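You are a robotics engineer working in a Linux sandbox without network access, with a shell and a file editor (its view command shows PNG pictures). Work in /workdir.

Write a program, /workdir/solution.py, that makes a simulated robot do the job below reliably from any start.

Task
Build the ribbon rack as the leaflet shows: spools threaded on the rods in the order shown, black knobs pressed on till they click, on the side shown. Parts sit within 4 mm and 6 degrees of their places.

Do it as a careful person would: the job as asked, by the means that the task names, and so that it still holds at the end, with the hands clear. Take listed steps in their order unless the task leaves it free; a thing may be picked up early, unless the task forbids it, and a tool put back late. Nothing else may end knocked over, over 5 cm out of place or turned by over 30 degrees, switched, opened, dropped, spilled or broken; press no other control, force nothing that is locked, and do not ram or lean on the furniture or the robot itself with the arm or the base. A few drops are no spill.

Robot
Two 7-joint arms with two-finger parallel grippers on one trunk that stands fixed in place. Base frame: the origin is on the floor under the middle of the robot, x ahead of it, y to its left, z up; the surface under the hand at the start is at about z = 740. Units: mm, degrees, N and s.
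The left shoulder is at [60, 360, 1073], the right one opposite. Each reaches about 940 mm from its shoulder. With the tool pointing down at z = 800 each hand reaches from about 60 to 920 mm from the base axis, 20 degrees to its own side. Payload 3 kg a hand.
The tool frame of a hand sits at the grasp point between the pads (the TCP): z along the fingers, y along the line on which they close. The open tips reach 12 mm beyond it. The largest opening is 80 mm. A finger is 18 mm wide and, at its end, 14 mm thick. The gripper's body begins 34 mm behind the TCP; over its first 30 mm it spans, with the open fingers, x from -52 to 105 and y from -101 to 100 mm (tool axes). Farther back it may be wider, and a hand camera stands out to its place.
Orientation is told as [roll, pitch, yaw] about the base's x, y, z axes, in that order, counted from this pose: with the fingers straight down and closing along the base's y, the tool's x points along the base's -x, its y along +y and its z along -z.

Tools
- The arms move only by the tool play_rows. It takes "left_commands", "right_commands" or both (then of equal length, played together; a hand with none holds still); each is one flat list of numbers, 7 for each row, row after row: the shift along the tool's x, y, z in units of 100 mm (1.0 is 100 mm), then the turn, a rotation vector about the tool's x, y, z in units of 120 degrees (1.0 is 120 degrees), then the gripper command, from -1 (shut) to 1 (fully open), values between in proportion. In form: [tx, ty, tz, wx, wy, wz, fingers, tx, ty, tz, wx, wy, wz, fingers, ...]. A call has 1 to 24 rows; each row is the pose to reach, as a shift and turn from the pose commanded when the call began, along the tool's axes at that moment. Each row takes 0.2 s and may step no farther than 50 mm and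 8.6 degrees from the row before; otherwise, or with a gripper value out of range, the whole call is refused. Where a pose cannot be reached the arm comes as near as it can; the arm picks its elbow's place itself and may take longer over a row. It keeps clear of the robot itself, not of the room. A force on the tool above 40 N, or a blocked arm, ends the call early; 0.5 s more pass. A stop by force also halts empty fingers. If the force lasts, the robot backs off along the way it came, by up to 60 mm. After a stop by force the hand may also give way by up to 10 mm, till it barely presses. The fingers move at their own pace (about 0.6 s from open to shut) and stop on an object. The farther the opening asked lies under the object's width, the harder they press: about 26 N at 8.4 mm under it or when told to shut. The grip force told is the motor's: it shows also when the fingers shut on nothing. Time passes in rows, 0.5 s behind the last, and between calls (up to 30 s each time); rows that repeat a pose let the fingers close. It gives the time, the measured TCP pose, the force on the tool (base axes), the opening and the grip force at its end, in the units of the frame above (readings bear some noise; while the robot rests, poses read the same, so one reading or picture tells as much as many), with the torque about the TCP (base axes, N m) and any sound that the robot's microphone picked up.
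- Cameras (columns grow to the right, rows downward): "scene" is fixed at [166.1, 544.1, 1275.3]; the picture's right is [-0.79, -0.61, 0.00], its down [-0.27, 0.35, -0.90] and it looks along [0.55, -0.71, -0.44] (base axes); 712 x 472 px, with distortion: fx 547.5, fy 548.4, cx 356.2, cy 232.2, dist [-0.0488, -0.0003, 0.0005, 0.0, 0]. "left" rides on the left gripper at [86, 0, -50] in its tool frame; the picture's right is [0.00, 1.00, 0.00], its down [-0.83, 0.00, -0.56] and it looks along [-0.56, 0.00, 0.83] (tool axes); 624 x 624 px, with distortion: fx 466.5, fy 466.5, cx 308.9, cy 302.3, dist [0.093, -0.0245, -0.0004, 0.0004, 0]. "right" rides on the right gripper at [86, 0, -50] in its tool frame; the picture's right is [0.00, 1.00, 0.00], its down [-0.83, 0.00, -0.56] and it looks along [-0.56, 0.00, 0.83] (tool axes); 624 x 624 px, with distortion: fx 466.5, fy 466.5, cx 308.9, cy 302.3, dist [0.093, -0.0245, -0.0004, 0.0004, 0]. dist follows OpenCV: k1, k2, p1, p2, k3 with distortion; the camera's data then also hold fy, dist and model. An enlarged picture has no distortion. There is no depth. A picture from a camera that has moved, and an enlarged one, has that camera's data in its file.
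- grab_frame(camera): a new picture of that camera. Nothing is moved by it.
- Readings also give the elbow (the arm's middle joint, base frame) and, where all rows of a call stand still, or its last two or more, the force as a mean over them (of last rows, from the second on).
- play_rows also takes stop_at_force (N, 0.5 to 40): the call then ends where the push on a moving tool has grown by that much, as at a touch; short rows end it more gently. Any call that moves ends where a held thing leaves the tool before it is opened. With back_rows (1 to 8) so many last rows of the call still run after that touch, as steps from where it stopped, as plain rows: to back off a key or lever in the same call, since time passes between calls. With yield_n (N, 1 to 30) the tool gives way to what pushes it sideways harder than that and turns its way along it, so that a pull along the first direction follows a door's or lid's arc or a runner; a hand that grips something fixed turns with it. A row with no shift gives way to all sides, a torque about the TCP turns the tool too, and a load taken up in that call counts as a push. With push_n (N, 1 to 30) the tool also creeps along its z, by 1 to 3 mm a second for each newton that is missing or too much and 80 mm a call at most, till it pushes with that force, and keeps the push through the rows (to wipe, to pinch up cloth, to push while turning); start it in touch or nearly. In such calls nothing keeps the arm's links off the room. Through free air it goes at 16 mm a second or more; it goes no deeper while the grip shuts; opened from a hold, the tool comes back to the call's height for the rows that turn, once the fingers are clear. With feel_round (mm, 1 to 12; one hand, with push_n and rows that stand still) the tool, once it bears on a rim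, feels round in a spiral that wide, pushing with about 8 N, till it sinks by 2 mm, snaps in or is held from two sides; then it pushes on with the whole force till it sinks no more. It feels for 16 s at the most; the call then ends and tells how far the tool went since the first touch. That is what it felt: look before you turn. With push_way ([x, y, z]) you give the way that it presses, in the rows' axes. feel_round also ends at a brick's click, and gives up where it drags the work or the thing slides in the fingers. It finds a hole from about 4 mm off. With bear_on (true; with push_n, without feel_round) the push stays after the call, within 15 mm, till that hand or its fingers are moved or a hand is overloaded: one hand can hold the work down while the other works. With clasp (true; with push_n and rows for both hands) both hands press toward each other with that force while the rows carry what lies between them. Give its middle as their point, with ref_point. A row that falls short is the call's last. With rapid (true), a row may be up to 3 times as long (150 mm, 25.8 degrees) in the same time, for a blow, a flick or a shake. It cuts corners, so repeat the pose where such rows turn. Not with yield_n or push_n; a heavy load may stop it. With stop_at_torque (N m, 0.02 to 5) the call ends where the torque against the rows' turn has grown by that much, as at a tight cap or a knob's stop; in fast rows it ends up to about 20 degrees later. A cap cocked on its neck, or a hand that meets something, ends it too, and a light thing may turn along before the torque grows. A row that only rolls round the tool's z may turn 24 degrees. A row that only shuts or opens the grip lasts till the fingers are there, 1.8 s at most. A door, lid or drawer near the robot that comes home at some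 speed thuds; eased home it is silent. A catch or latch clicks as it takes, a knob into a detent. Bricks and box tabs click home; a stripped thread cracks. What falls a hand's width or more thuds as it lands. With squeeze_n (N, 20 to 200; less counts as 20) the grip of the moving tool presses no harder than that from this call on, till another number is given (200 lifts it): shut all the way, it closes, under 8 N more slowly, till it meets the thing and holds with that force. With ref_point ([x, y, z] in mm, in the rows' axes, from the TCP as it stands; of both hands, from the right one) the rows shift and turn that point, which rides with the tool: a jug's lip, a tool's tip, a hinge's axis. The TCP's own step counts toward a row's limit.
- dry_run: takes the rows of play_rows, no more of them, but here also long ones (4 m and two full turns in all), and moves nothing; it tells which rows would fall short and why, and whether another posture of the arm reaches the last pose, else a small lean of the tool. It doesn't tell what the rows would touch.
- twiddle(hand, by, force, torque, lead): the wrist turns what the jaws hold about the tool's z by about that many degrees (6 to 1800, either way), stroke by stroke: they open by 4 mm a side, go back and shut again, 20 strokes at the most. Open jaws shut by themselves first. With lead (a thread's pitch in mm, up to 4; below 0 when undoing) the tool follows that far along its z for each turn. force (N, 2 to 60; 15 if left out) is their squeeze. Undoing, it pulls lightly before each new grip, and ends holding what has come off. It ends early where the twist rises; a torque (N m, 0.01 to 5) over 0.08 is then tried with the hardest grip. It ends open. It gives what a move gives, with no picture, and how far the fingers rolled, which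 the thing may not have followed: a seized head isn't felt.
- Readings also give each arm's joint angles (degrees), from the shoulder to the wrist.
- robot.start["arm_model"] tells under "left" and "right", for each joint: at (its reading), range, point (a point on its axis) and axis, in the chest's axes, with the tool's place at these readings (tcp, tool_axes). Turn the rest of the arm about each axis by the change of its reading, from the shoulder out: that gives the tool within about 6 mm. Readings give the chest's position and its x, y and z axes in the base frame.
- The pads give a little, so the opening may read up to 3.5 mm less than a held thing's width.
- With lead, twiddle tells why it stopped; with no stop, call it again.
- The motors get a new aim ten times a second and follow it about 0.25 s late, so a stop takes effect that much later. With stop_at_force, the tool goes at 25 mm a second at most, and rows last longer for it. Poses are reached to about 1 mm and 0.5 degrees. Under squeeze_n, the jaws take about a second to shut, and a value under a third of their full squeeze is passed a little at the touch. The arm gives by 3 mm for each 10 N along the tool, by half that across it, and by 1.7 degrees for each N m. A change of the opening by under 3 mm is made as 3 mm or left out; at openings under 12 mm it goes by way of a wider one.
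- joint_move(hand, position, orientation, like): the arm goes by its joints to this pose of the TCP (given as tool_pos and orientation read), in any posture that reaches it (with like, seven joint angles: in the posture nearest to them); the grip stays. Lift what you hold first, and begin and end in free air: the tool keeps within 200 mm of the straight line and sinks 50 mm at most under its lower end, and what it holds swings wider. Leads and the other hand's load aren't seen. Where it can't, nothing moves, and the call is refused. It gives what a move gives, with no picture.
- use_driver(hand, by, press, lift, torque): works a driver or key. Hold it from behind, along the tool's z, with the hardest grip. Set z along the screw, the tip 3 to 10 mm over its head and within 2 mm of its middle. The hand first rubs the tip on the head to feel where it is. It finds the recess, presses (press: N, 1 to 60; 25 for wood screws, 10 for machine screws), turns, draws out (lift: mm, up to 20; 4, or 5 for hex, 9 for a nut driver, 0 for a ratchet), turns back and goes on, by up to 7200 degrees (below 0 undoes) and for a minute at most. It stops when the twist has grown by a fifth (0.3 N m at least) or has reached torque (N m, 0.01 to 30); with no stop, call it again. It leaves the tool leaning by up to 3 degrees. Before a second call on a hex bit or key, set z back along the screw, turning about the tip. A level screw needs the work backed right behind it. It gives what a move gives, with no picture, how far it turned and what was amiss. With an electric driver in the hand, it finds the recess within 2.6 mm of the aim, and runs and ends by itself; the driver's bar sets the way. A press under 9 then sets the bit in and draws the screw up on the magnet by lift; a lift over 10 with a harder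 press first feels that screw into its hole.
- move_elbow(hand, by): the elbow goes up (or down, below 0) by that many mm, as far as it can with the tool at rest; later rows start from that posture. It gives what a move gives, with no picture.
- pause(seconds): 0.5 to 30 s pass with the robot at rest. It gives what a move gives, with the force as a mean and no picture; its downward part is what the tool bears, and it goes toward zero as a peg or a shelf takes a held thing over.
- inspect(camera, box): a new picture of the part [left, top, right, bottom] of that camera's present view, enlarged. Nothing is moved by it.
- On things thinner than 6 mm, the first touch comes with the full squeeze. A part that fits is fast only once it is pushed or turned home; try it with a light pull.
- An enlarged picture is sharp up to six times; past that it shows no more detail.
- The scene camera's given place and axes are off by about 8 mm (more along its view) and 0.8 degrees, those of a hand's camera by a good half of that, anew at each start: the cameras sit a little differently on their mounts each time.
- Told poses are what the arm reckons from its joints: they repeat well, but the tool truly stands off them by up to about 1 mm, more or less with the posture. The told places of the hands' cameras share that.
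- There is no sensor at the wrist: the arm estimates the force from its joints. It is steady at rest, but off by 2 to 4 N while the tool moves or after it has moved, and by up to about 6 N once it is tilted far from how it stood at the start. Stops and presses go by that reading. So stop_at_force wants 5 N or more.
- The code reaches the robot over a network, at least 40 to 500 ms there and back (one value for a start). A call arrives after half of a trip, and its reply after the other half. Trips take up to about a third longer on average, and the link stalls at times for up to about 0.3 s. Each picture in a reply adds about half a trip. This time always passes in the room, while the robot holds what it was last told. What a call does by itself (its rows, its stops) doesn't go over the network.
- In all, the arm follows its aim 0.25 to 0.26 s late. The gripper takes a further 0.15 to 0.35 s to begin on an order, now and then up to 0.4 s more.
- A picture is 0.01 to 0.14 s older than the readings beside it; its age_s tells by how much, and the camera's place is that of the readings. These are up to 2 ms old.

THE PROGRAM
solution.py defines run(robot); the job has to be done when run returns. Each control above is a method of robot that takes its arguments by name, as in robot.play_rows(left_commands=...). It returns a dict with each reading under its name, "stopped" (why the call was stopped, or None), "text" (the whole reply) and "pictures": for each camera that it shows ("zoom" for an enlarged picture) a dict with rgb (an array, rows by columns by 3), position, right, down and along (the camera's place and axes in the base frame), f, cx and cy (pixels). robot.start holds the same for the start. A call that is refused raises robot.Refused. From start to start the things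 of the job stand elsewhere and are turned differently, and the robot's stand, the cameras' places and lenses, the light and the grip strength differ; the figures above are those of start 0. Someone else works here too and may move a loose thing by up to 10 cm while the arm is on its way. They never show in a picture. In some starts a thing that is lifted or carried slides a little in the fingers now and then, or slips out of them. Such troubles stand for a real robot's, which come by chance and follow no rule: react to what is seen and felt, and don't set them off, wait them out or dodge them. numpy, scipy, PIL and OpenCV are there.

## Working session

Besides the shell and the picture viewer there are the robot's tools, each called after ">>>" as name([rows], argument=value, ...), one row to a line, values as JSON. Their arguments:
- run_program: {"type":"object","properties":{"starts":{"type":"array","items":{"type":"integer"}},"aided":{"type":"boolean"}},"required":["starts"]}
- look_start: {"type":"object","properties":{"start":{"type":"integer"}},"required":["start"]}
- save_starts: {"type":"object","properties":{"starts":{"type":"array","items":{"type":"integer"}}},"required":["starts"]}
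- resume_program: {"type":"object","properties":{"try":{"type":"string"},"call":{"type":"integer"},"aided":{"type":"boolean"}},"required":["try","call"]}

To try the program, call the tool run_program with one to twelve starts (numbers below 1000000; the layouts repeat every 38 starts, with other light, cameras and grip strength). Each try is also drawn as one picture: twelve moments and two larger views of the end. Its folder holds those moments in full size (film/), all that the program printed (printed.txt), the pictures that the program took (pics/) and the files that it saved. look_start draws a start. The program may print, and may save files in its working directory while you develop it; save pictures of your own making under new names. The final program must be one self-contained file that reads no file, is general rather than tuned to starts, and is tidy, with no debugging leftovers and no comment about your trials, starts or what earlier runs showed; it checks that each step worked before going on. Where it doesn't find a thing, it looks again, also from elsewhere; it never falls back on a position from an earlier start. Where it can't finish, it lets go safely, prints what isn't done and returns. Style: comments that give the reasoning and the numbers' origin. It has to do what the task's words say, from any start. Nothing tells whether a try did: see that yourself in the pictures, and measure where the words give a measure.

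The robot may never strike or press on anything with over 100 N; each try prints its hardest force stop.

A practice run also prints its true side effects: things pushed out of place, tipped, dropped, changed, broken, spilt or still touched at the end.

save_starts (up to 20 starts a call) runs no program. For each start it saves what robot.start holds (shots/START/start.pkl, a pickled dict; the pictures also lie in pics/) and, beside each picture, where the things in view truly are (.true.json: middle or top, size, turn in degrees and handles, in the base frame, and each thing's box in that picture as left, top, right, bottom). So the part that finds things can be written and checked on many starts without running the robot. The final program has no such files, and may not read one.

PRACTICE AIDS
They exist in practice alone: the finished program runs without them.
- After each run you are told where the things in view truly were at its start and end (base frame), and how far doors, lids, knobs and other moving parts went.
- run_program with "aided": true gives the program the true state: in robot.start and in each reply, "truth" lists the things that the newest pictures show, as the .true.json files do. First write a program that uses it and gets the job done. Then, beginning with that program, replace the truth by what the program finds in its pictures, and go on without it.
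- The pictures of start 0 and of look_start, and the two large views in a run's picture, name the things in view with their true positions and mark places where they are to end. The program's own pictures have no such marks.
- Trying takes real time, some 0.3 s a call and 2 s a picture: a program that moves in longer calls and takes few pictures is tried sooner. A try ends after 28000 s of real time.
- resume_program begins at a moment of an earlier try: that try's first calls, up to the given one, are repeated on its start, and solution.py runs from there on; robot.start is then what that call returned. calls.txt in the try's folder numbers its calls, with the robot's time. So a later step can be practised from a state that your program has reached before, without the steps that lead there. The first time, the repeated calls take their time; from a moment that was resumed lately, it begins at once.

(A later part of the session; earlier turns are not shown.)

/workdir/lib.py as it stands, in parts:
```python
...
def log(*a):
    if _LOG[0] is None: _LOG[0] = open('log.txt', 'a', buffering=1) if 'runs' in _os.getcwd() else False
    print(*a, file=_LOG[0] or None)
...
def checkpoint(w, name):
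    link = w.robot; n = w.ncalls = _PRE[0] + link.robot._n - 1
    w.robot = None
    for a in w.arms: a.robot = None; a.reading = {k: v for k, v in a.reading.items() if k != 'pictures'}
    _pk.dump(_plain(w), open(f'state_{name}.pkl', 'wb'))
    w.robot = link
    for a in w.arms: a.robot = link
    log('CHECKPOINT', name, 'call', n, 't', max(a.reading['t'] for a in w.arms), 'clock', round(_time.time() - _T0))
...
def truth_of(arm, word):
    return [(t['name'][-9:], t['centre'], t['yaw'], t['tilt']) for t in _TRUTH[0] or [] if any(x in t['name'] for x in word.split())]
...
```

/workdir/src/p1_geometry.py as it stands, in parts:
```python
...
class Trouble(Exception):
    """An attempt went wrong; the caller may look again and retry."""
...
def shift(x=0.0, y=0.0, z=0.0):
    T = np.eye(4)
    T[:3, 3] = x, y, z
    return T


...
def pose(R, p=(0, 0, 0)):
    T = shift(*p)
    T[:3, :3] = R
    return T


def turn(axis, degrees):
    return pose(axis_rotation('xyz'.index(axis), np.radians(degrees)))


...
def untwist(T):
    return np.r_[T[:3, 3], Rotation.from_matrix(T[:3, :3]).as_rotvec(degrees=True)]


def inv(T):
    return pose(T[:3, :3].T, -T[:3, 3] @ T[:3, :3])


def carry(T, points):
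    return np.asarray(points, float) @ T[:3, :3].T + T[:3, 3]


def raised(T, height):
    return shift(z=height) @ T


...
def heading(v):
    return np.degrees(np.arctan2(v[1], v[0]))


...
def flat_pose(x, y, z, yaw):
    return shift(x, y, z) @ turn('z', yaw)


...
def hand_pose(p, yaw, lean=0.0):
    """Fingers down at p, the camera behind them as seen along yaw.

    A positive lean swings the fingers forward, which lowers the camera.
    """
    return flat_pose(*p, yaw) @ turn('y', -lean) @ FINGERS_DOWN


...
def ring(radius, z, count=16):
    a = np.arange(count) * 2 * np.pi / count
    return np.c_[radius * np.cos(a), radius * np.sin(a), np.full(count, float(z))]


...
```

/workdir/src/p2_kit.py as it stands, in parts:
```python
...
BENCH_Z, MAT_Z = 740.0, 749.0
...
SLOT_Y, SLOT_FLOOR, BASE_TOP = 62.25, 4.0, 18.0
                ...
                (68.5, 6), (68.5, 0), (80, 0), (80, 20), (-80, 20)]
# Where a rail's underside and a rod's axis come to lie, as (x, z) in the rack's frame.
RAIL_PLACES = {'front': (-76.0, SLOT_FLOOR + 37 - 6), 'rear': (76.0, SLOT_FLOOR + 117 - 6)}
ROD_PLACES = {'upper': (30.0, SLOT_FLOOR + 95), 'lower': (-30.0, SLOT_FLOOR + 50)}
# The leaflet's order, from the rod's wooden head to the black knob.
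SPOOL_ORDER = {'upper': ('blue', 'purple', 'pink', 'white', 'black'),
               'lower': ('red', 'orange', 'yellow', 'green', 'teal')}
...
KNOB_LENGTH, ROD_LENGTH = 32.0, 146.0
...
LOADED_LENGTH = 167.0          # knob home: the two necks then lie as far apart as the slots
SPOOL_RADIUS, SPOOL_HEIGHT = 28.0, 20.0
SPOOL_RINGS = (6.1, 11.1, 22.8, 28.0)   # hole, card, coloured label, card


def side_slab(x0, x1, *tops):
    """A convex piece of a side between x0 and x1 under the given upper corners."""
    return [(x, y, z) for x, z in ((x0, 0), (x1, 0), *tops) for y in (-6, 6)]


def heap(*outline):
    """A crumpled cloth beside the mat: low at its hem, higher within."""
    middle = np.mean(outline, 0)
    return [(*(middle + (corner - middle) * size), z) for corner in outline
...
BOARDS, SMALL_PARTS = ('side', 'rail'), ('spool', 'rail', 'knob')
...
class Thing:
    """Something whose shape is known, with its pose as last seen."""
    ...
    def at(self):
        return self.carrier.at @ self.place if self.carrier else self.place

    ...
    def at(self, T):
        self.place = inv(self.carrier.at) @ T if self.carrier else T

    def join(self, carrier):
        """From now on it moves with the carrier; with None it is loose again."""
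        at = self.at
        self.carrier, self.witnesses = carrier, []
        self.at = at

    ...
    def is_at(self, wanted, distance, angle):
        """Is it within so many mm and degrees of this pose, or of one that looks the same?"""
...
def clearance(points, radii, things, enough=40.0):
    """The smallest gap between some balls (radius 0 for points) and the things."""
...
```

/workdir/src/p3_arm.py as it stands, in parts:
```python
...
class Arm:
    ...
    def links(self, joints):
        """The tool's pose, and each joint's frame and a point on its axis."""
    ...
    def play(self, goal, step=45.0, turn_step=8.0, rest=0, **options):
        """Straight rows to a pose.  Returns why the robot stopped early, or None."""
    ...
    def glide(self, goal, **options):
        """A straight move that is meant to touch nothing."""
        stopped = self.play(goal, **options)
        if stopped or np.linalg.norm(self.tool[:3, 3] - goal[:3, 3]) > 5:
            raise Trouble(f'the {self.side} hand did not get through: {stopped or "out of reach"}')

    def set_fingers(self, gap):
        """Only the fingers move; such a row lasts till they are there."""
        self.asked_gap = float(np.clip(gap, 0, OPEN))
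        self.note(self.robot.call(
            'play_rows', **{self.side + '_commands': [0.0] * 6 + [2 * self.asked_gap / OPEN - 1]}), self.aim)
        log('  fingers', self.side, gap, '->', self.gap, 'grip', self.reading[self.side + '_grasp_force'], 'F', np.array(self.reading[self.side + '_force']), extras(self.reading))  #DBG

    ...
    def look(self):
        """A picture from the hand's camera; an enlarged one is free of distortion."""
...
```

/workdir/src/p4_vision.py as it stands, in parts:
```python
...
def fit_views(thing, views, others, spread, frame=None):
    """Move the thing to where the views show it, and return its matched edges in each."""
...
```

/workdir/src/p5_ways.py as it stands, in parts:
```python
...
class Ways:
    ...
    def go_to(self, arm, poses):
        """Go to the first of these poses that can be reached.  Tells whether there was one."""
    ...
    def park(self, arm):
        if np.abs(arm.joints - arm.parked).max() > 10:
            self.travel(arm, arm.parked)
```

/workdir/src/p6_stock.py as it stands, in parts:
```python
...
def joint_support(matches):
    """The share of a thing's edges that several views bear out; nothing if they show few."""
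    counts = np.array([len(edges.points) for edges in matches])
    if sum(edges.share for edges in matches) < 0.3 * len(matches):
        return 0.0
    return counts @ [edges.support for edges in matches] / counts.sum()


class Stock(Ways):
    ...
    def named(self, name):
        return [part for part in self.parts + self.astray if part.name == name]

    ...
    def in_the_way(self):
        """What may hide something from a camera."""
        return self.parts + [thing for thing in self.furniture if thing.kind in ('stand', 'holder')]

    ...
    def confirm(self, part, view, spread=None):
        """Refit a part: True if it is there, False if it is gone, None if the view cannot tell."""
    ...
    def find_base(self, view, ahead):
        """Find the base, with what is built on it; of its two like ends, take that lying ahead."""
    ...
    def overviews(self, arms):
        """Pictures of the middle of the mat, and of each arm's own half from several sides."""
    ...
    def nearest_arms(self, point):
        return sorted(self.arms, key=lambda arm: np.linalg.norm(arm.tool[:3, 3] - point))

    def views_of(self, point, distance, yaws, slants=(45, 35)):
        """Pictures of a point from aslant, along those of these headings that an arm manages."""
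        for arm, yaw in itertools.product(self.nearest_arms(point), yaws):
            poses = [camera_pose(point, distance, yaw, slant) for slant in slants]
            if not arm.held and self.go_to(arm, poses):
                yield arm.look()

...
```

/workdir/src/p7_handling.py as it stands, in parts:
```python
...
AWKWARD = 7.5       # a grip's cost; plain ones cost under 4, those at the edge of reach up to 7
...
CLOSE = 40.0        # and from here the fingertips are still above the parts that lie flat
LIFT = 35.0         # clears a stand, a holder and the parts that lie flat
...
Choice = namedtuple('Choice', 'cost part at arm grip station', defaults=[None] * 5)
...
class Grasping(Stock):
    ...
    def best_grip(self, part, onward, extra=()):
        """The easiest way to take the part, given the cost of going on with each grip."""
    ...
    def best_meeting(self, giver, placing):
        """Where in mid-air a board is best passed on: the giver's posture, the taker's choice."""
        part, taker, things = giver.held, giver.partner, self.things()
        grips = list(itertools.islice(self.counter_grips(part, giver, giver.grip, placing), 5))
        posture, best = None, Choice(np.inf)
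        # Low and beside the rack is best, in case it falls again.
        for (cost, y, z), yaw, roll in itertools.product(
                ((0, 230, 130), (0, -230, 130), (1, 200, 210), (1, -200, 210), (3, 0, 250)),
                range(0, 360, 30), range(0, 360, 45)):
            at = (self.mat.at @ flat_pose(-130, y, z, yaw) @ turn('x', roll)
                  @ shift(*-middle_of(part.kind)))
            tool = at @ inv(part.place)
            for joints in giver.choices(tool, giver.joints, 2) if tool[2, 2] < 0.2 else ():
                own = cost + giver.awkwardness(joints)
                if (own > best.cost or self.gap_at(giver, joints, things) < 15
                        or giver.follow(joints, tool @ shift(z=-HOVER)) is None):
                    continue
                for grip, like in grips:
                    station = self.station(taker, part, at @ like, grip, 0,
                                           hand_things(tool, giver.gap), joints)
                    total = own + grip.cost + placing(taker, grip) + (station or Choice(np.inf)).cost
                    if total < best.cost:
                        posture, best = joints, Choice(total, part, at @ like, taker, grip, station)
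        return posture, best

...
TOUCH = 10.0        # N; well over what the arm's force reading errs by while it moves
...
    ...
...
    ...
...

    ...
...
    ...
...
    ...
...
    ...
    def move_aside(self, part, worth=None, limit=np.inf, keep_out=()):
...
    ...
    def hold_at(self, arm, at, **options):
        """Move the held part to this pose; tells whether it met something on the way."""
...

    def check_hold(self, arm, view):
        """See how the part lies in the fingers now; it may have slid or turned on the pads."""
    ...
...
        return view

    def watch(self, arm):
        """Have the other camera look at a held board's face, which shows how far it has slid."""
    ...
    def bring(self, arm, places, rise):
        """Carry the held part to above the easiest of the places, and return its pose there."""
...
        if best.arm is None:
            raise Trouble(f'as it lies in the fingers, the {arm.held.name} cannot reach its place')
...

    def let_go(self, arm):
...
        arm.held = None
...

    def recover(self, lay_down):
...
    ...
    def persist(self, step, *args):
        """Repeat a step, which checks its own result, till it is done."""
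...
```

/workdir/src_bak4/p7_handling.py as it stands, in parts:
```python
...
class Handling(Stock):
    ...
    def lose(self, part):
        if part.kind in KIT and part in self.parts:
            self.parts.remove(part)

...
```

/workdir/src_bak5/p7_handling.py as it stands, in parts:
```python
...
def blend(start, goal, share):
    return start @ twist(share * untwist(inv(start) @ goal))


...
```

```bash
                    places.append((4 * (1 - gap / 60) + np.linalg.norm(p - part.middle) / 300, at))
        return sorted(places, key=lambda place: place[0])


# --------------------------------------------------------------------------
# Picking up and putting down
# --------------------------------------------------------------------------

TOUCH = 10.0        # N; well over what the arm's force reading errs by while it moves
TRIES = 8


class Handling(Grasping):
    """Carries parts without losing track of how they lie in the fingers."""

    def approach(self, choice):
        """Bring the opened fingers before the part."""
        arm, opening = choice.arm, choice.grip.opening
        choice.part.at = choice.at
        if arm.gap > opening + 3:
            arm.set_fingers(opening)
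        self.travel(arm, choice.station.back)
        if arm.gap < opening - 3:
            arm.set_fingers(opening)

    def advance(self, arm, part, tool, short=0.0):
        """Move the fingers up to so far short of a grip, feeling for anything in their way."""
        goal = tool @ shift(z=-short)
        if (arm.play(goal, step=25, stop_at_force=TOUCH, rest=1)
                or np.linalg.norm(arm.tool[:3, 3] - goal[:3, 3]) > 3):
            self.give_up(arm, tool, f'the fingers met something on their way to the {part.name}')

    def give_up(self, arm, tool, why):
        self.failed.append(tool)
        arm.glide(tool @ shift(z=-HOVER), step=15)
        raise Trouble(why)

    def shut_on(self, arm, part, grip):
        arm.set_fingers(0)
        # The pads give, so the opening reads up to 3.5 mm under the width.
        if not -4.5 < arm.gap - grip.width < 1.5:
            arm.set_fingers(grip.opening)
            self.give_up(arm, arm.aim, f'the fingers did not shut squarely on the {part.name}')
        part.join(arm)
        arm.held, arm.grip, arm.held_gap = part, grip, arm.gap

    def pick(self, choice):
        """Take a part and lift it."""
        _, part, _, arm, grip, station = choice
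        log('pick', part.name, arm.side, 'cost', round(choice.cost, 1), untwist(grip.tool).round(), grip.opening, 'tool z', (choice.at @ grip.tool)[:3, 2].round(2), 't', arm.reading['t'])  #DBG
        self.park(arm.partner)
        part.haunts.append(part.at)
        self.approach(choice)
        # Someone may move things at any time, so look on arrival and again just short of the part.
        for short, doubt in ((CLOSE, 1.0), (0, 0.4)):
            view, planned = arm.look(), part.at @ grip.tool
            if not self.confirm(part, view, doubt * np.array(SPREADS[part.kind])):
                self.failed.append(planned)
                self.lose(part)
                self.take_stock(view)
                raise Trouble(f'the {part.name} is not where it was')
            self.take_stock(view, part)
            tool = part.at @ grip.tool
            if (np.abs(untwist(inv(planned) @ tool)).max() > 10
                    or fingers_gap(tool, grip.opening, self.above_ground(part)) < 0.5):
                raise Trouble(f'the {part.name} does not lie as it seemed to')
            self.advance(arm, part, tool, short)
        self.shut_on(arm, part, grip)
        arm.glide(station.lift @ arm.aim, step=12)
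        self.check_hold(arm, arm.look())

    def hand_over(self, giver, placing):
        """Pass a board to the other hand, which can then stand it upright."""
        posture, choice = self.best_meeting(giver, placing)
        _, part, _, taker, grip, _ = choice
        if taker is None:
            self.failed.append(giver.held.haunts[-1] @ giver.grip.tool)
            raise Trouble(f'the {giver.held.name} cannot be passed to the other hand')
        log('hand over', part.name, 'cost', round(choice.cost, 1), untwist(grip.tool).round(), 'at', choice.at[:3, 3].round())  #DBG
        like = inv(giver.links(posture)[0] @ part.place) @ choice.at
        self.travel(giver, posture)
        self.check_hold(giver, giver.look())
        self.approach(choice._replace(at=part.at))
        self.advance(taker, part, part.at @ like @ grip.tool)
        self.shut_on(taker, part, grip)
        part.at = part.at @ like
        self.let_go(giver)
        self.check_hold(taker, taker.look())
        self.park(giver)
        return taker

    def find(self, parts, home):
        """Those of the parts whose places are known, after looking for the others."""
        for part in parts:
            part.haunts.append(home)
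            if part in self.astray:
                self.seek(part)
        if all(part in self.astray for part in parts):
            raise Trouble(f'the {parts[0].name} is nowhere to be seen')
        return [part for part in parts if part in self.parts]

    def fetch(self, parts, places, rise):
        """Get one of the parts into a hand that can take it to one of the places."""
        placings = {part: self.placing(part, places, rise) for part in parts}

        def worth(part):
            def onward(arm, grip):
                cost = placings[part](arm, grip)
                if cost == np.inf and part.kind in BOARDS:
                    if any(self.counter_grips(part, arm, grip, placings[part])):
                        return 2 * AWKWARD
                return cost
            return self.best_grip(part, onward)

        for arm in self.arms:
            if arm.held and arm.held not in parts:
                self.lay_down(arm)
        if not any(arm.held for arm in self.arms):
            self.pick(self.choose(parts, worth))
        arm = next(arm for arm in self.arms if arm.held)
        if arm.held.kind in BOARDS and placings[arm.held](arm, arm.grip) == np.inf:
            return self.hand_over(arm, placings[arm.held])
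        return arm

    def choose(self, parts, worth):
        """The best grip.  An awkward one is a risk too, so first make room if that helps much."""
        for last in (False, False, False, True):
            choices = {part: worth(part) for part in parts if part in self.parts}
            order = sorted(choices, key=lambda part: choices[part].cost)
            best = choices[order[0]] if order else Choice(np.inf)
            log('costs', [round(float(c.cost), 2) for c in choices.values()])  #DBG
            if last or best.cost < AWKWARD or not any(
                    self.make_room(part, worth, best.cost - 3) for part in order):
                break
        if best.arm is None:
            raise Trouble(f'no grip takes the {parts[0].name} to its place')
        return best

    def make_room(self, part, worth, limit):
        """Move the part, or a neighbour, so that its worth (a cost) gets under the limit."""
        if part.kind in SMALL_PARTS and self.move_aside(part, worth, limit):
            return True
        stuck = self.best_grip(part, lambda arm, grip: 0).arm is None
        for other in self.things(part):
            if (other.kind in SMALL_PARTS and not other.carrier
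                    and clearance(other.skin, 0, [part], 100) < 100):
                self.parts.remove(other)
                helps = (worth(part).cost < limit
                         or stuck and self.best_grip(part, lambda arm, grip: 0).arm)
                self.parts.append(other)
                if helps and self.move_aside(other, keep_out=[Thing('elbow room', part.at)]):
                    return True
        return False

    def move_aside(self, part, worth=None, limit=np.inf, keep_out=()):
        """Lay the part down elsewhere, if that brings its worth under the limit."""
        before, places = part.at, []
        for cost, part.at in self.free_places(part, keep_out)[:60]:
            later = worth(part).cost if worth else 0
            places += [(cost + later, part.at)] if later < limit else []
            if len(places) == 10:
                break
        part.at = before
        choice = self.best_grip(part, self.placing(part, places, LIFT))
        log('aside', part.name, len(places), round(choice.cost, 2))  #DBG
        if choice.arm:
            self.pick(choice)
            self.put_down(choice.arm, places)
        return choice.arm is not None

    def put_down(self, arm, places):
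        part, at = arm.held, self.bring(arm, places, LIFT)
        view = arm.look()
        self.check_hold(arm, view)
        self.take_stock(view)
        if not self.best_station(arm, part, arm.present_grip, [(0, at)], LIFT).arm:
            raise Trouble(f'the place for the {part.name} is no longer free')
        self.hold_at(arm, blend(part.at, at, 0.7), step=15, stop_at_force=TOUCH)
        self.hold_at(arm, raised(at, -1.5), step=3, stop_at_force=TOUCH)
        self.let_go(arm)
        if not self.confirm(part, arm.look()):
            self.lose(part)

    def lay_down(self, arm):
        """Get rid of the held part: at a free place or, failing that, right under the hand."""
        part = arm.held
        places = self.free_places(part)[:40]
        if self.best_station(arm, part, arm.present_grip, places, LIFT).arm:
            self.put_down(arm, places)
        else:
            self.hold_at(arm, raised(part.at, BENCH_Z - part.skin[:, 2].min()), stop_at_force=7)
            self.let_go(arm)
            self.lose(part)

    def hold_at(self, arm, at, **options):
        """Move the held part to this pose; tells whether it met something on the way."""
        return arm.play(at @ inv(arm.held.place), rest=1, **options)

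    def check_hold(self, arm, view):
        """See how the part lies in the fingers now; it may have slid or turned on the pads."""
        part, before = arm.held, arm.held.place
        # The pads leave a part free to slide along the tool's x and z, and to turn about its y.
        spreads = (2, 0.7, 2, 0.5, 2, 0.5), (7, 0.7, 7, 1, 12, 1)
        if part.kind in BOARDS and abs(before[1, 1]) > 0.7:      # edge-on, that does not show
            spreads = [(0.02, 0.7, 0.02, 0.5, 0.02, 0.5)]
        for spread in spreads:
            edges = fit(part, view, [], spread, view.tool)
            log('   hold', part.name, 'support', round(edges.support, 2), 'share', round(edges.share, 2), 'moved', untwist(part.place @ inv(before)).round(2))  #DBG
            if edges.support > 0.5:
                return
            part.place = before

    def tie(self, view):
        """Each arm errs by about 1 mm, so shift a view till it shows the rack where it is known."""
        known = self.base.at
        if self.confirm(self.base, view, (1.5, 1.5, 1.5, 0.2, 0.2, 0.4)):
            view.tool = known @ inv(self.base.at) @ view.tool
        self.base.at = known
        return view

    def watch(self, arm):
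        """Have the other camera look at a held board's face, which shows how far it has slid."""
        part, before = arm.held, arm.held.place
        yaws = [heading(arm.tool[:3, 1]) + half + aside
                for aside in (0, 25, -25, 45, -45) for half in (0, 180)]
        for view in itertools.islice(self.views_of(part.middle, 280, yaws, (55, 45)), 1):
            edges = fit(part, self.tie(view), self.in_the_way(), (4, 0.3, 4, 0.1, 3, 0.1), arm.tool)
            log('   WATCH', part.name, 'support', round(edges.support, 2), 'share', round(edges.share, 2), 'moved', untwist(part.place @ inv(before)).round(2))  #DBG
            if edges.support < LIKELY:
                part.place = before

    def bring(self, arm, places, rise):
        """Carry the held part to above the easiest of the places, and return its pose there."""
        best = self.best_station(arm, arm.held, arm.present_grip, places, rise)
        if best.arm is None:
            raise Trouble(f'as it lies in the fingers, the {arm.held.name} cannot reach its place')
        self.travel(arm, best.station.above)
        return best.at

    def let_go(self, arm):
        """Open the fingers and draw them back."""
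        if arm.held.carrier is arm:
            arm.held.join(None)
        arm.held = None
        arm.set_fingers(arm.grip.for_letting_go.opening)
        arm.glide(arm.aim @ shift(z=-HOVER), step=15)

    def recover(self, lay_down):
        """Get the hands clear after trouble, and find out where a part that fell has gone."""
        fallen = []
        for arm in self.arms:
            arm.wait(1.5)      # lets the fingers shut and a fallen part come to rest
            if arm.has_dropped:
                fallen.append(arm.held)
                self.lose(arm.held)
                arm.held = None
                arm.set_fingers(arm.gap + 12)      # in case a corner of it is still caught
            self.get_clear(arm)
        for part in fallen:
            self.seek(part)
        for arm in self.arms:
            if arm.held and lay_down:
                self.lay_down(arm)

    def persist(self, step, *args):
        """Repeat a step, which checks its own result, till it is done."""
        for attempt in range(TRIES):
            try:
                if attempt:      # a part that has failed twice gets a new grip
                    self.recover(lay_down=attempt % 2 == 0)
                return step(*args)
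            except Trouble as trouble:
                print(f'Trouble: {trouble}.')
                log('TROUBLE', trouble)  #DBG
                last = trouble
        raise last


EOF
python - <<'EOF'
def sub(f,a,b,n=1):
    s=open(f).read(); assert s.count(a)>=1,(f,a); open(f,'w').write(s.replace(a,b) if n==0 else s.replace(a,b,n))
sub('src/p3_arm.py','''    @property
    def has_dropped(self):''','''    @property
    def present_grip(self):
        """The grip as it is after any sliding, and as it will be let go."""
        return replace(self.grip, tool=inv(self.held.place)).for_letting_go

    @property
    def has_dropped(self):''')
sub('src/p2_kit.py',"""    'over the rack':""","""    'elbow room': [box((-110, 110), (-110, 110), (-110, 110))],
    'over the rack':""")
EOF
```

```text
(no output)
```

```bash
cd /workdir && python - <<'EOF'
def sub(f,a,b,n=1):
    s=open(f).read(); assert s.count(a)>=1,(f,a); open(f,'w').write(s.replace(a,b) if n==0 else s.replace(a,b,n))
f='src/p7_handling.py'
sub(f,'''"""Where in mid-air a board is best passed on: the giver's posture, the taker's choice."""''',
'''"""Where in mid-air a board is best passed on: the giver's posture, the taker's choice.

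        The choice's pose counts from the board's own, which may yet change a little.
        """''')
sub(f,'Choice(total, part, at @ like, taker, grip, station)','Choice(total, part, like, taker, grip, station)')
sub(f,'''        _, part, _, taker, grip, _ = choice
''','''        _, part, like, taker, grip, _ = choice
''')
sub(f,''', untwist(grip.tool).round(), 'at', choice.at[:3, 3].round())  #DBG
        like = inv(giver.links(posture)[0] @ part.place) @ choice.at
''',''', untwist(grip.tool).round(), 'at', giver.links(posture)[0][:3, 2:].T.round(2).tolist())  #DBG
''')
sub(f,'''        self.approach(choice._replace(at=part.at))
        self.advance(taker, part, part.at @ like @ grip.tool)
        self.shut_on(taker, part, grip)
        part.at = part.at @ like
''','''        self.approach(choice._replace(at=part.at @ like))
        self.advance(taker, part, part.at @ grip.tool)
        self.shut_on(taker, part, grip)
''')
sub(f,"self.failed.append(giver.held.haunts[-1] @ giver.grip.tool)\n            raise","raise")
EOF
cat > src/p8_steps.py <<'EOF'
# --------------------------------------------------------------------------
# The leaflet's steps
# --------------------------------------------------------------------------

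# How far the rack may stand from where it was last seen, after being worked on.
NUDGED = (1.5, 1.5, 0.4, 0.1, 0.1, 0.5)
# The arms reach all of the rack only with the base's front edge drawn up to the rods' holders,
# which begin at -156 on the mat.
WORKING_EDGE = -152.0
HOME = (3.2, 4.5)      # mm and degrees; the task allows 4 and 6, and a picture errs a little
FIRM = 32.0            # N; push fits take up to 25, and the force reading errs by some
# No finger fits between the lower rod and its neighbours, so it may be let go just over the
# mouths of its notches: so far toward the rack's low end, and so high.
ROD_RELEASES = ((0, 0), (3, 12), (5, 20), (6, 26), (7, 32), (8, 38))


class Builder(Handling):
    def build(self, parts, carrier, place, set_in):
        """Have one of the parts set in at its place, unless one lies there, and check the result."""
        home = carrier.at @ place
        parts = [part for part in self.find(parts, home) if part.carrier in (None, *self.arms)
                 or part.is_at(home, *HOME)]
        there = [part for part in parts if part.carrier not in self.arms and part.is_at(home, *HOME)]
        part = there[0] if there else set_in(parts, carrier, place)
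        part.join(carrier)
        try:
            (self.see_in_rack if carrier is self.base else self.see_on_rod)(part, place)
        except Trouble:
            part.join(None)
            raise

    def height_left(self, arm, at):
        """How far the held part is above this pose."""
        return arm.held.at[2, 3] - at[2, 3]

    def sight_rack(self, arm):
        """See the held part and the rack in one picture, so that the arm's errors cancel."""
        view = arm.look()
        self.check_hold(arm, view)
        self.see_rack(view)

    def see_rack(self, view):
        base = self.base
        before = base.at = flat_pose(*base.at[:2, 3], MAT_Z, heading(base.at[:3, 0]))
        if all(self.confirm(base, view, spread) is False for spread in (NUDGED, None)):
            views = itertools.chain([view], self.overviews(self.arms))
            if not any(self.find_base(view, heading(before[:3, 0])) for view in views):
                raise Trouble('the base is nowhere to be seen')
            if not base.is_at(before, 3, 3):
                raise Trouble('the base has been moved')

    def see_in_rack(self, part, place):
        """Look at the rack from aslant, and from more sides while the part's fit is in doubt."""
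        turns = (50, -50, 90, -90, 20, -20) if part.kind == 'side' else (0, 45, -45, 90, -90, 20)
        yaws, views, start = np.add(turns, heading(self.base.at[:3, 0])), [], part.place
        for view in itertools.islice(self.views_of(part.middle, 230, yaws), 3):
            part.carrier, at = None, part.at      # it must not count when the rack is placed
            part.at = at
            self.tie(view) if views else self.see_rack(view)
            views.append(view)
            part.carrier, part.place = self.base, start
            size = 3 * len(views) - 1.5
            matches = fit_views(part, views, self.in_the_way(), np.repeat([size, size / 2], 3))
            log('FIT', part.name, len(views), 'support', round(joint_support(matches), 2), untwist(inv(place) @ part.place).round(1), part.is_at(self.base.at @ place, *HOME), truth_of(view.arm, part.name[-3:]))  #DBG
            if joint_support(matches) > FALLEN and part.is_at(self.base.at @ place, *HOME):
                return
        if not views:
            raise Trouble('no camera gets a view of the rack')
        if joint_support(matches) < FALLEN:
            self.lose(part)
        raise Trouble(f'the {part.name} has not gone home')

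    # ---- steps 1 and 2

    def working_pose(self):
        """The base squared to the mat, the way it lies; it looks the same from both ends."""
        yaw = 90 * round(heading((inv(self.mat.at) @ self.base.at)[:3, 0]) / 90)
        return self.mat.at @ flat_pose(WORKING_EDGE + (87 if yaw % 180 else 102), 0, 0, yaw)

    def clear_working_place(self):
        """Move away what lies where the base is to go, or could not be taken beside the rack."""
        goal = self.working_pose()
        swept = [Thing('base', blend(self.base.at, goal, k / 2)) for k in range(3)]
        to_come = swept[-1:] + [Thing('loaded rod', rod.at) for rod in self.rods]
        to_come += [Thing('side', goal @ shift(0, y, SLOT_FLOOR)) for y in (SLOT_Y, -SLOT_Y)]
        to_come += [Thing('rail', goal @ place) for place in RAIL_PLACES.values()]
        for part in [part for part in self.parts if part.kind in SMALL_PARTS]:
            top = self.rods[0].at @ (KNOB_PLACE if part.kind == 'knob' else shift(z=ROD_LENGTH))
            placing = self.placing(part, [(0, top)], LIFT)

            def worth(part):
                return self.best_grip(part, placing, to_come)

            if part not in self.parts:
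                continue
            if clearance(part.skin, 0, swept) < 22:
                self.move_aside(part, keep_out=swept + to_come)
            elif part.kind != 'rail' and clearance(part.skin, 0, to_come, 120) < 120:
                cost = worth(part).cost
                log('later', part.name, round(cost, 1))  #DBG
                if cost > AWKWARD:
                    self.move_aside(part, worth, cost - 3, swept + to_come)

    def sides_in_order(self):
        """The first side goes into the base where it lies, the second at the working place."""
        slots = self.base.at @ SIDE_PLACES['right'], self.working_pose() @ SIDE_PLACES['left']
        return min(itertools.permutations(self.named('side')), key=lambda sides: sum(
            min(self.best_grip(side, self.placing(side, [(0, slot)], 50)).cost, 4 * AWKWARD)
            + np.linalg.norm(side.middle - slot[:3, 3]) / 200 for side, slot in zip(sides, slots)))

    def set_side(self, sides, base, place):
        """A slot is only 1 mm longer than a side, so set one corner in first and then level it."""
        arm = self.fetch(sides, [(0, base.at @ place)], 50)
        side = arm.held
        self.bring(arm, [(0, base.at @ place)], 50)
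        self.sight_rack(arm)

        def tip(x, z, angle, across=0, step=2):
            corner = base.at @ place @ shift(x - 90, across, z)
            return self.hold_at(arm, corner @ turn('y', -angle) @ shift(x=90), step=step,
                                stop_at_force=TOUCH)

        # The side's foot is tapered and forgives 2.3 mm across the slot.
        for attempt, (inset, across) in enumerate(((6, 0), (10, 0), (10, 3), (10, -3))):
            tip(inset, 22, 3.5, step=20)
            self.sight_rack(arm)
            if attempt == 1:
                self.watch(arm)
            if not (tip(inset, 18, 3.5, across) or tip(inset, 8.5, 3.5, across)):
                tip(3 - inset, 8.5, 3.5, across)      # up to the slot's end
                x = carry(inv(base.at @ place) @ side.at, (-90, 0, 0))[0] + 90
                tip(x, 8, 0, across) or tip(x, -6, 0, across)
            left = self.height_left(arm, base.at @ place)
            log('SIDE left', inset, across, round(left, 1))  #DBG
            if left < 6:      # on the slot's rim it would stand 14 high
                break
            arm.glide(raised(arm.tool, 24 - left), step=10)
        else:
            raise Trouble('the side does not go into its slot')
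        self.slide_base(arm)
        self.let_go(arm)
        side.at = base.at @ place
        return side

    def slide_base(self, arm):
        """The side in its slot serves as a handle to bring the base to the working place."""
        self.see_rack(arm.look())
        goal, held = self.working_pose(), inv(self.base.at) @ arm.tool
        if not self.base.is_at(goal, 6, 2):
            try:
                arm.play(raised(goal @ held, 1), step=4, turn_step=1.5, rest=1, stop_at_force=20)
            finally:
                self.base.at = arm.tool @ inv(held)
            log('SLIDE', untwist(inv(goal) @ self.base.at).round(1))  #DBG

    # ---- step 3

    def across_sides(self, place):
        """Move a place that spans the rack to suit the sides, which have play in their slots."""
        x, _, z = place[:3, 3]
        ends = [carry(side.place, (x, 0, z - SLOT_FLOOR)) for side in self.named('side')]
        right, left = sorted(ends, key=lambda end: end[1])
        middle = (left + right) / 2
        return flat_pose(*middle[:2], 0, heading(left - right) - 90) @ shift(x=-x) @ place

    def set_rail(self, rails, base, place):
        arm = self.fetch(rails, [(0, base.at @ place)], 35)
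        rail, place = arm.held, inv(base.at) @ self.bring(arm, [(0, base.at @ place)], 35)
        self.sight_rack(arm)
        # The bevels forgive 1.5 mm either way, so steps of 2 miss nothing.
        for attempt, offset in enumerate([(0, 0), (0, 0), (0, 2), (0, -2), (2, 0), (-2, 0)]):
            if attempt < 2:
                self.hold_at(arm, raised(base.at @ place, 19), step=15, stop_at_force=TOUCH)
                self.sight_rack(arm)
            if attempt == 1:
                self.watch(arm)
            seat = base.at @ shift(*offset) @ self.across_sides(place)
            if not self.hold_at(arm, raised(seat, 12), step=10, stop_at_force=TOUCH):
                self.hold_at(arm, raised(seat, -8), step=2, stop_at_force=TOUCH)
            left = self.height_left(arm, seat)
            log('RAIL left', offset, round(left, 1))  #DBG
            if left < 2.5:      # caught on an edge it would stand 6 to 8 high
                break
            arm.glide(raised(arm.tool, 10), step=10)
        else:      # left alone it may yet drop in, or else it shows what is amiss
            self.hold_at(arm, base.at @ self.across_sides(place), step=2, stop_at_force=TOUCH)
        self.let_go(arm)
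        rail.at = base.at @ self.across_sides(place)
        return rail

    # ---- steps 4 and 5

    def lower_onto(self, arm, rod, place, above, below):
        """Lower the held part from above the rod's tip to just under its place on the rod."""
        # The tip's bevel forgives about 1.5 mm, so after a miss feel round on a ring.
        for count, offset in enumerate([(0, 0, 0)] * 2 + list(ring(2.6, 0, 6))):
            if count < 2:
                view = arm.look()
                self.check_hold(arm, view)
                self.confirm(rod, view, (1.5, 1.5, 0.7, 0.4, 0.4, 0.01))
            goal = rod.at @ shift(*offset) @ place
            self.hold_at(arm, raised(goal, above), step=20)
            self.hold_at(arm, raised(goal, -below), step=3, stop_at_force=7)
            left = self.height_left(arm, goal)
            log('ONTO', arm.held.name, np.round(offset, 1), round(left, 1))  #DBG
            if left < 5:
                return
            arm.glide(raised(arm.tool, above + 3 + 10 * (count == 0) - left), step=15)
        raise Trouble(f'the {arm.held.name} does not go on the rod')

    def see_on_rod(self, part, place):
        """Check that a part which was let go has come to lie at its place on the rod."""
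        near = self.nearest_arms(part.middle)[0]
        views = itertools.chain([near.look()], self.views_of(part.middle, 200, (0, 40, -40)))
        if not any(self.confirm(part, view, (1.2, 1.2, 2, 1, 1, 0.01))
                   and part.is_at(part.carrier.at @ place, 5, 10)
                   for view in itertools.islice(views, 3)):
            self.lose(part)
            raise Trouble(f'the {part.name} is not on the rod')
        part.place = place

    def thread(self, spools, rod, place):
        """Slide a spool down the rod as far as the palm allows, and let it sink from there."""
        low = max(ROD_LENGTH - 32, place[2, 3] + 1)
        clear, places = ROD_LENGTH + 15 - low, [(0, rod.at @ shift(z=low))]
        arm = self.fetch(spools, places, clear + 40)
        spool = arm.held
        self.lower_onto(arm, rod, inv(rod.at) @ self.bring(arm, places, clear + 40), clear, 0)
        self.let_go(arm)
        spool.at = rod.at @ place
        return spool

    def set_knob(self, knobs, rod, place):
        """The socket slides freely over the rod's last 11 mm, but for the very last one."""
        places = [(0, rod.at @ place)]
        arm = self.fetch(knobs, places, 35)
        knob, place = arm.held, inv(rod.at) @ self.bring(arm, places, 35)
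        self.robot.heard.clear()
        self.lower_onto(arm, rod, place, 15, 2)
        self.let_go(arm)
        knob.at = rod.at @ place
        return knob

    def press_knob(self, rod):
        """Push with the shut fingertips, since a knob slides in the grip from about 18 N on."""
        top = carry(rod.at, (0, 0, LOADED_LENGTH))
        poses = [hand_pose(top + (0, 0, 12 + CLOSE), yaw) for yaw in (0, 30, -30, 60, -60)]
        for arm in self.nearest_arms(top):
            if not self.has_clicked() and self.go_to(arm, poses):
                arm.set_fingers(0)
                above = arm.aim
                arm.glide(above @ shift(z=CLOSE - 4), step=20, stop_at_force=TOUCH)
                # The arm gives by 3 mm for each 10 N.
                arm.play(above @ shift(z=CLOSE + 14), step=1, stop_at_force=FIRM)
                log('PRESS', arm.tool[2, 3] - 12 - top[2], arm.reading[arm.side + '_force'], self.robot.heard)  #DBG
                arm.glide(above, step=20)
                break
        if not self.has_clicked():
            raise Trouble('the knob has not clicked')
        # From here on rod, spools and knob are one part.
        self.parts = [part for part in self.parts if part.carrier is not rod]
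        rod.kind = rod.name = 'loaded rod'

    def has_clicked(self):
        return any(word in sound for sound in self.robot.heard for word in ('snap', 'click'))

    def lay_rod(self, rods, base, place):
        places = [(up / 6, base.at @ shift(-forward, 0, up) @ place) for forward, up in ROD_RELEASES]
        arm = self.fetch(rods, places, 75)
        rod, release = arm.held, inv(base.at) @ self.bring(arm, places, 75)
        lift = rod.at[:3, 3] - carry(base.at, release[:3, 3])
        # The flanges' bevels lead the necks into the notches from 3 mm to either side.
        for along in (0, 2.5, -2.5):
            for share in (0.6, 0.3, 0):
                self.sight_rack(arm)
                goal = base.at @ shift(y=along) @ self.across_sides(release)
                if self.hold_at(arm, shift(*share * lift) @ goal, step=8 if share else 3,
                                stop_at_force=7):
                    break
            left = self.height_left(arm, goal)
            log('ROD left', along, round(left, 1), release[:3, 3].round(1), lift.round())  #DBG
            if left < 6:
                break
            arm.glide(shift(*lift / 2) @ arm.tool, step=10)
        else:
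            raise Trouble('the rod has not found its notches')
        self.let_go(arm)
        rod.at = base.at @ self.across_sides(place)
        return rod

    # ---- the whole job

    def steps(self):
        """The steps in the leaflet's order, as (what it is, method, arguments)."""
        # If the base lies crosswise, its right slot is the nearer one.
        frame = [(f'the {which} side', self.build, ([side], self.base, place, self.set_side))
                 for (which, place), side in zip(SIDE_PLACES.items(), self.sides_in_order())]
        frame += [(f'the {which} rail', self.build,
                   (self.named('rail'), self.base, place, self.set_rail))
                  for which, place in RAIL_PLACES.items()]
        steps = [('clearing the base', self.clear_working_place, ()), *frame]
        for (which, colours), rod in zip(SPOOL_ORDER.items(), self.rods):
            for count, colour in enumerate(colours):
                place = shift(z=KNOB_LENGTH + SPOOL_HEIGHT * (count + 0.5))
                steps.append((f'the {colour} spool', self.build,
                              (self.named(colour), rod, place, self.thread)))
            steps += [(f'setting the {which} knob on', self.build,
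                       (self.named('knob'), rod, KNOB_PLACE, self.set_knob)),
                      (f'pressing the {which} knob home', self.press_knob, (rod,)),
                      (f'the {which} rod', self.build,
                       ([rod], self.base, ROD_PLACES[which], self.lay_rod))]
            frame.append(steps[-1])
        # Later work may have disturbed earlier work, so go over the rack once more.
        return steps + [('checking ' + name, *step) for name, *step in frame[:-1]]

    def finish(self):
        """Put down whatever is still held, and take both hands away from the work."""
        self.recover(lay_down=True)
        for arm in self.arms:
            self.park(arm)


def run(robot):
    builder = Builder(robot)
    left_to_do = ['the whole rack']
    try:
        builder.persist(builder.first_look)
        steps = builder.steps()
        left_to_do = [name for name, _, _ in steps]
        builder.plan = steps; checkpoint(builder, 0)  #DBG
        for _, step, arguments in steps:
            builder.persist(step, *arguments)
            left_to_do.pop(0)
            checkpoint(builder, len(steps) - len(left_to_do))  #DBG
    except Trouble:
        print('Not done:', ', '.join(left_to_do) + '.')
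    try:
        builder.persist(builder.finish)
    except Trouble:
        print('Not done: taking the hands away.')
EOF
python - <<'EOF'
def sub(f,a,b,n=1):
    s=open(f).read(); assert s.count(a)>=1,(f,a); open(f,'w').write(s.replace(a,b) if n==0 else s.replace(a,b,n))
f='src/p2_kit.py'
sub(f,'''# Where a rail's underside and a rod's axis come to lie, as (x, z) in the rack's frame.
RAIL_PLACES = {'front': (-76.0, SLOT_FLOOR + 37 - 6), 'rear': (76.0, SLOT_FLOOR + 117 - 6)}
ROD_PLACES = {'upper': (30.0, SLOT_FLOOR + 95), 'lower': (-30.0, SLOT_FLOOR + 50)}
''','')
sub(f,'''SPOOL_RINGS = (6.1, 11.1, 22.8, 28.0)   # hole, card, coloured label, card
''','''SPOOL_RINGS = (6.1, 11.1, 22.8, 28.0)   # hole, card, coloured label, card

# The parts' places in the rack's frame.  A rail sinks into a seat by its own notch's 6 mm,
# and a rod's knob goes to the right, which is -y.
SIDE_PLACES = {'right': shift(0, -SLOT_Y, SLOT_FLOOR), 'left': shift(0, SLOT_Y, SLOT_FLOOR)}
RAIL_PLACES = {which: flat_pose(x, 0, SLOT_FLOOR + seat - 6, 90)
               for which, x, seat in (('rear', 76, 117), ('front', -76, 37))}
ROD_PLACES = {which: shift(x, LOADED_LENGTH / 2, SLOT_FLOOR + height) @ turn('x', 90)
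              for which, x, height in (('upper', 30, 95), ('lower', -30, 50))}
KNOB_PLACE = shift(z=LOADED_LENGTH) @ turn('x', 180)      # in its rod's frame
''')
sub('src/p8_steps.py',"[Thing('side', goal @ shift(0, y, SLOT_FLOOR)) for y in (SLOT_Y, -SLOT_Y)]","[Thing('side', goal @ place) for place in SIDE_PLACES.values()]")
EOF
```

```text
(no output)
```

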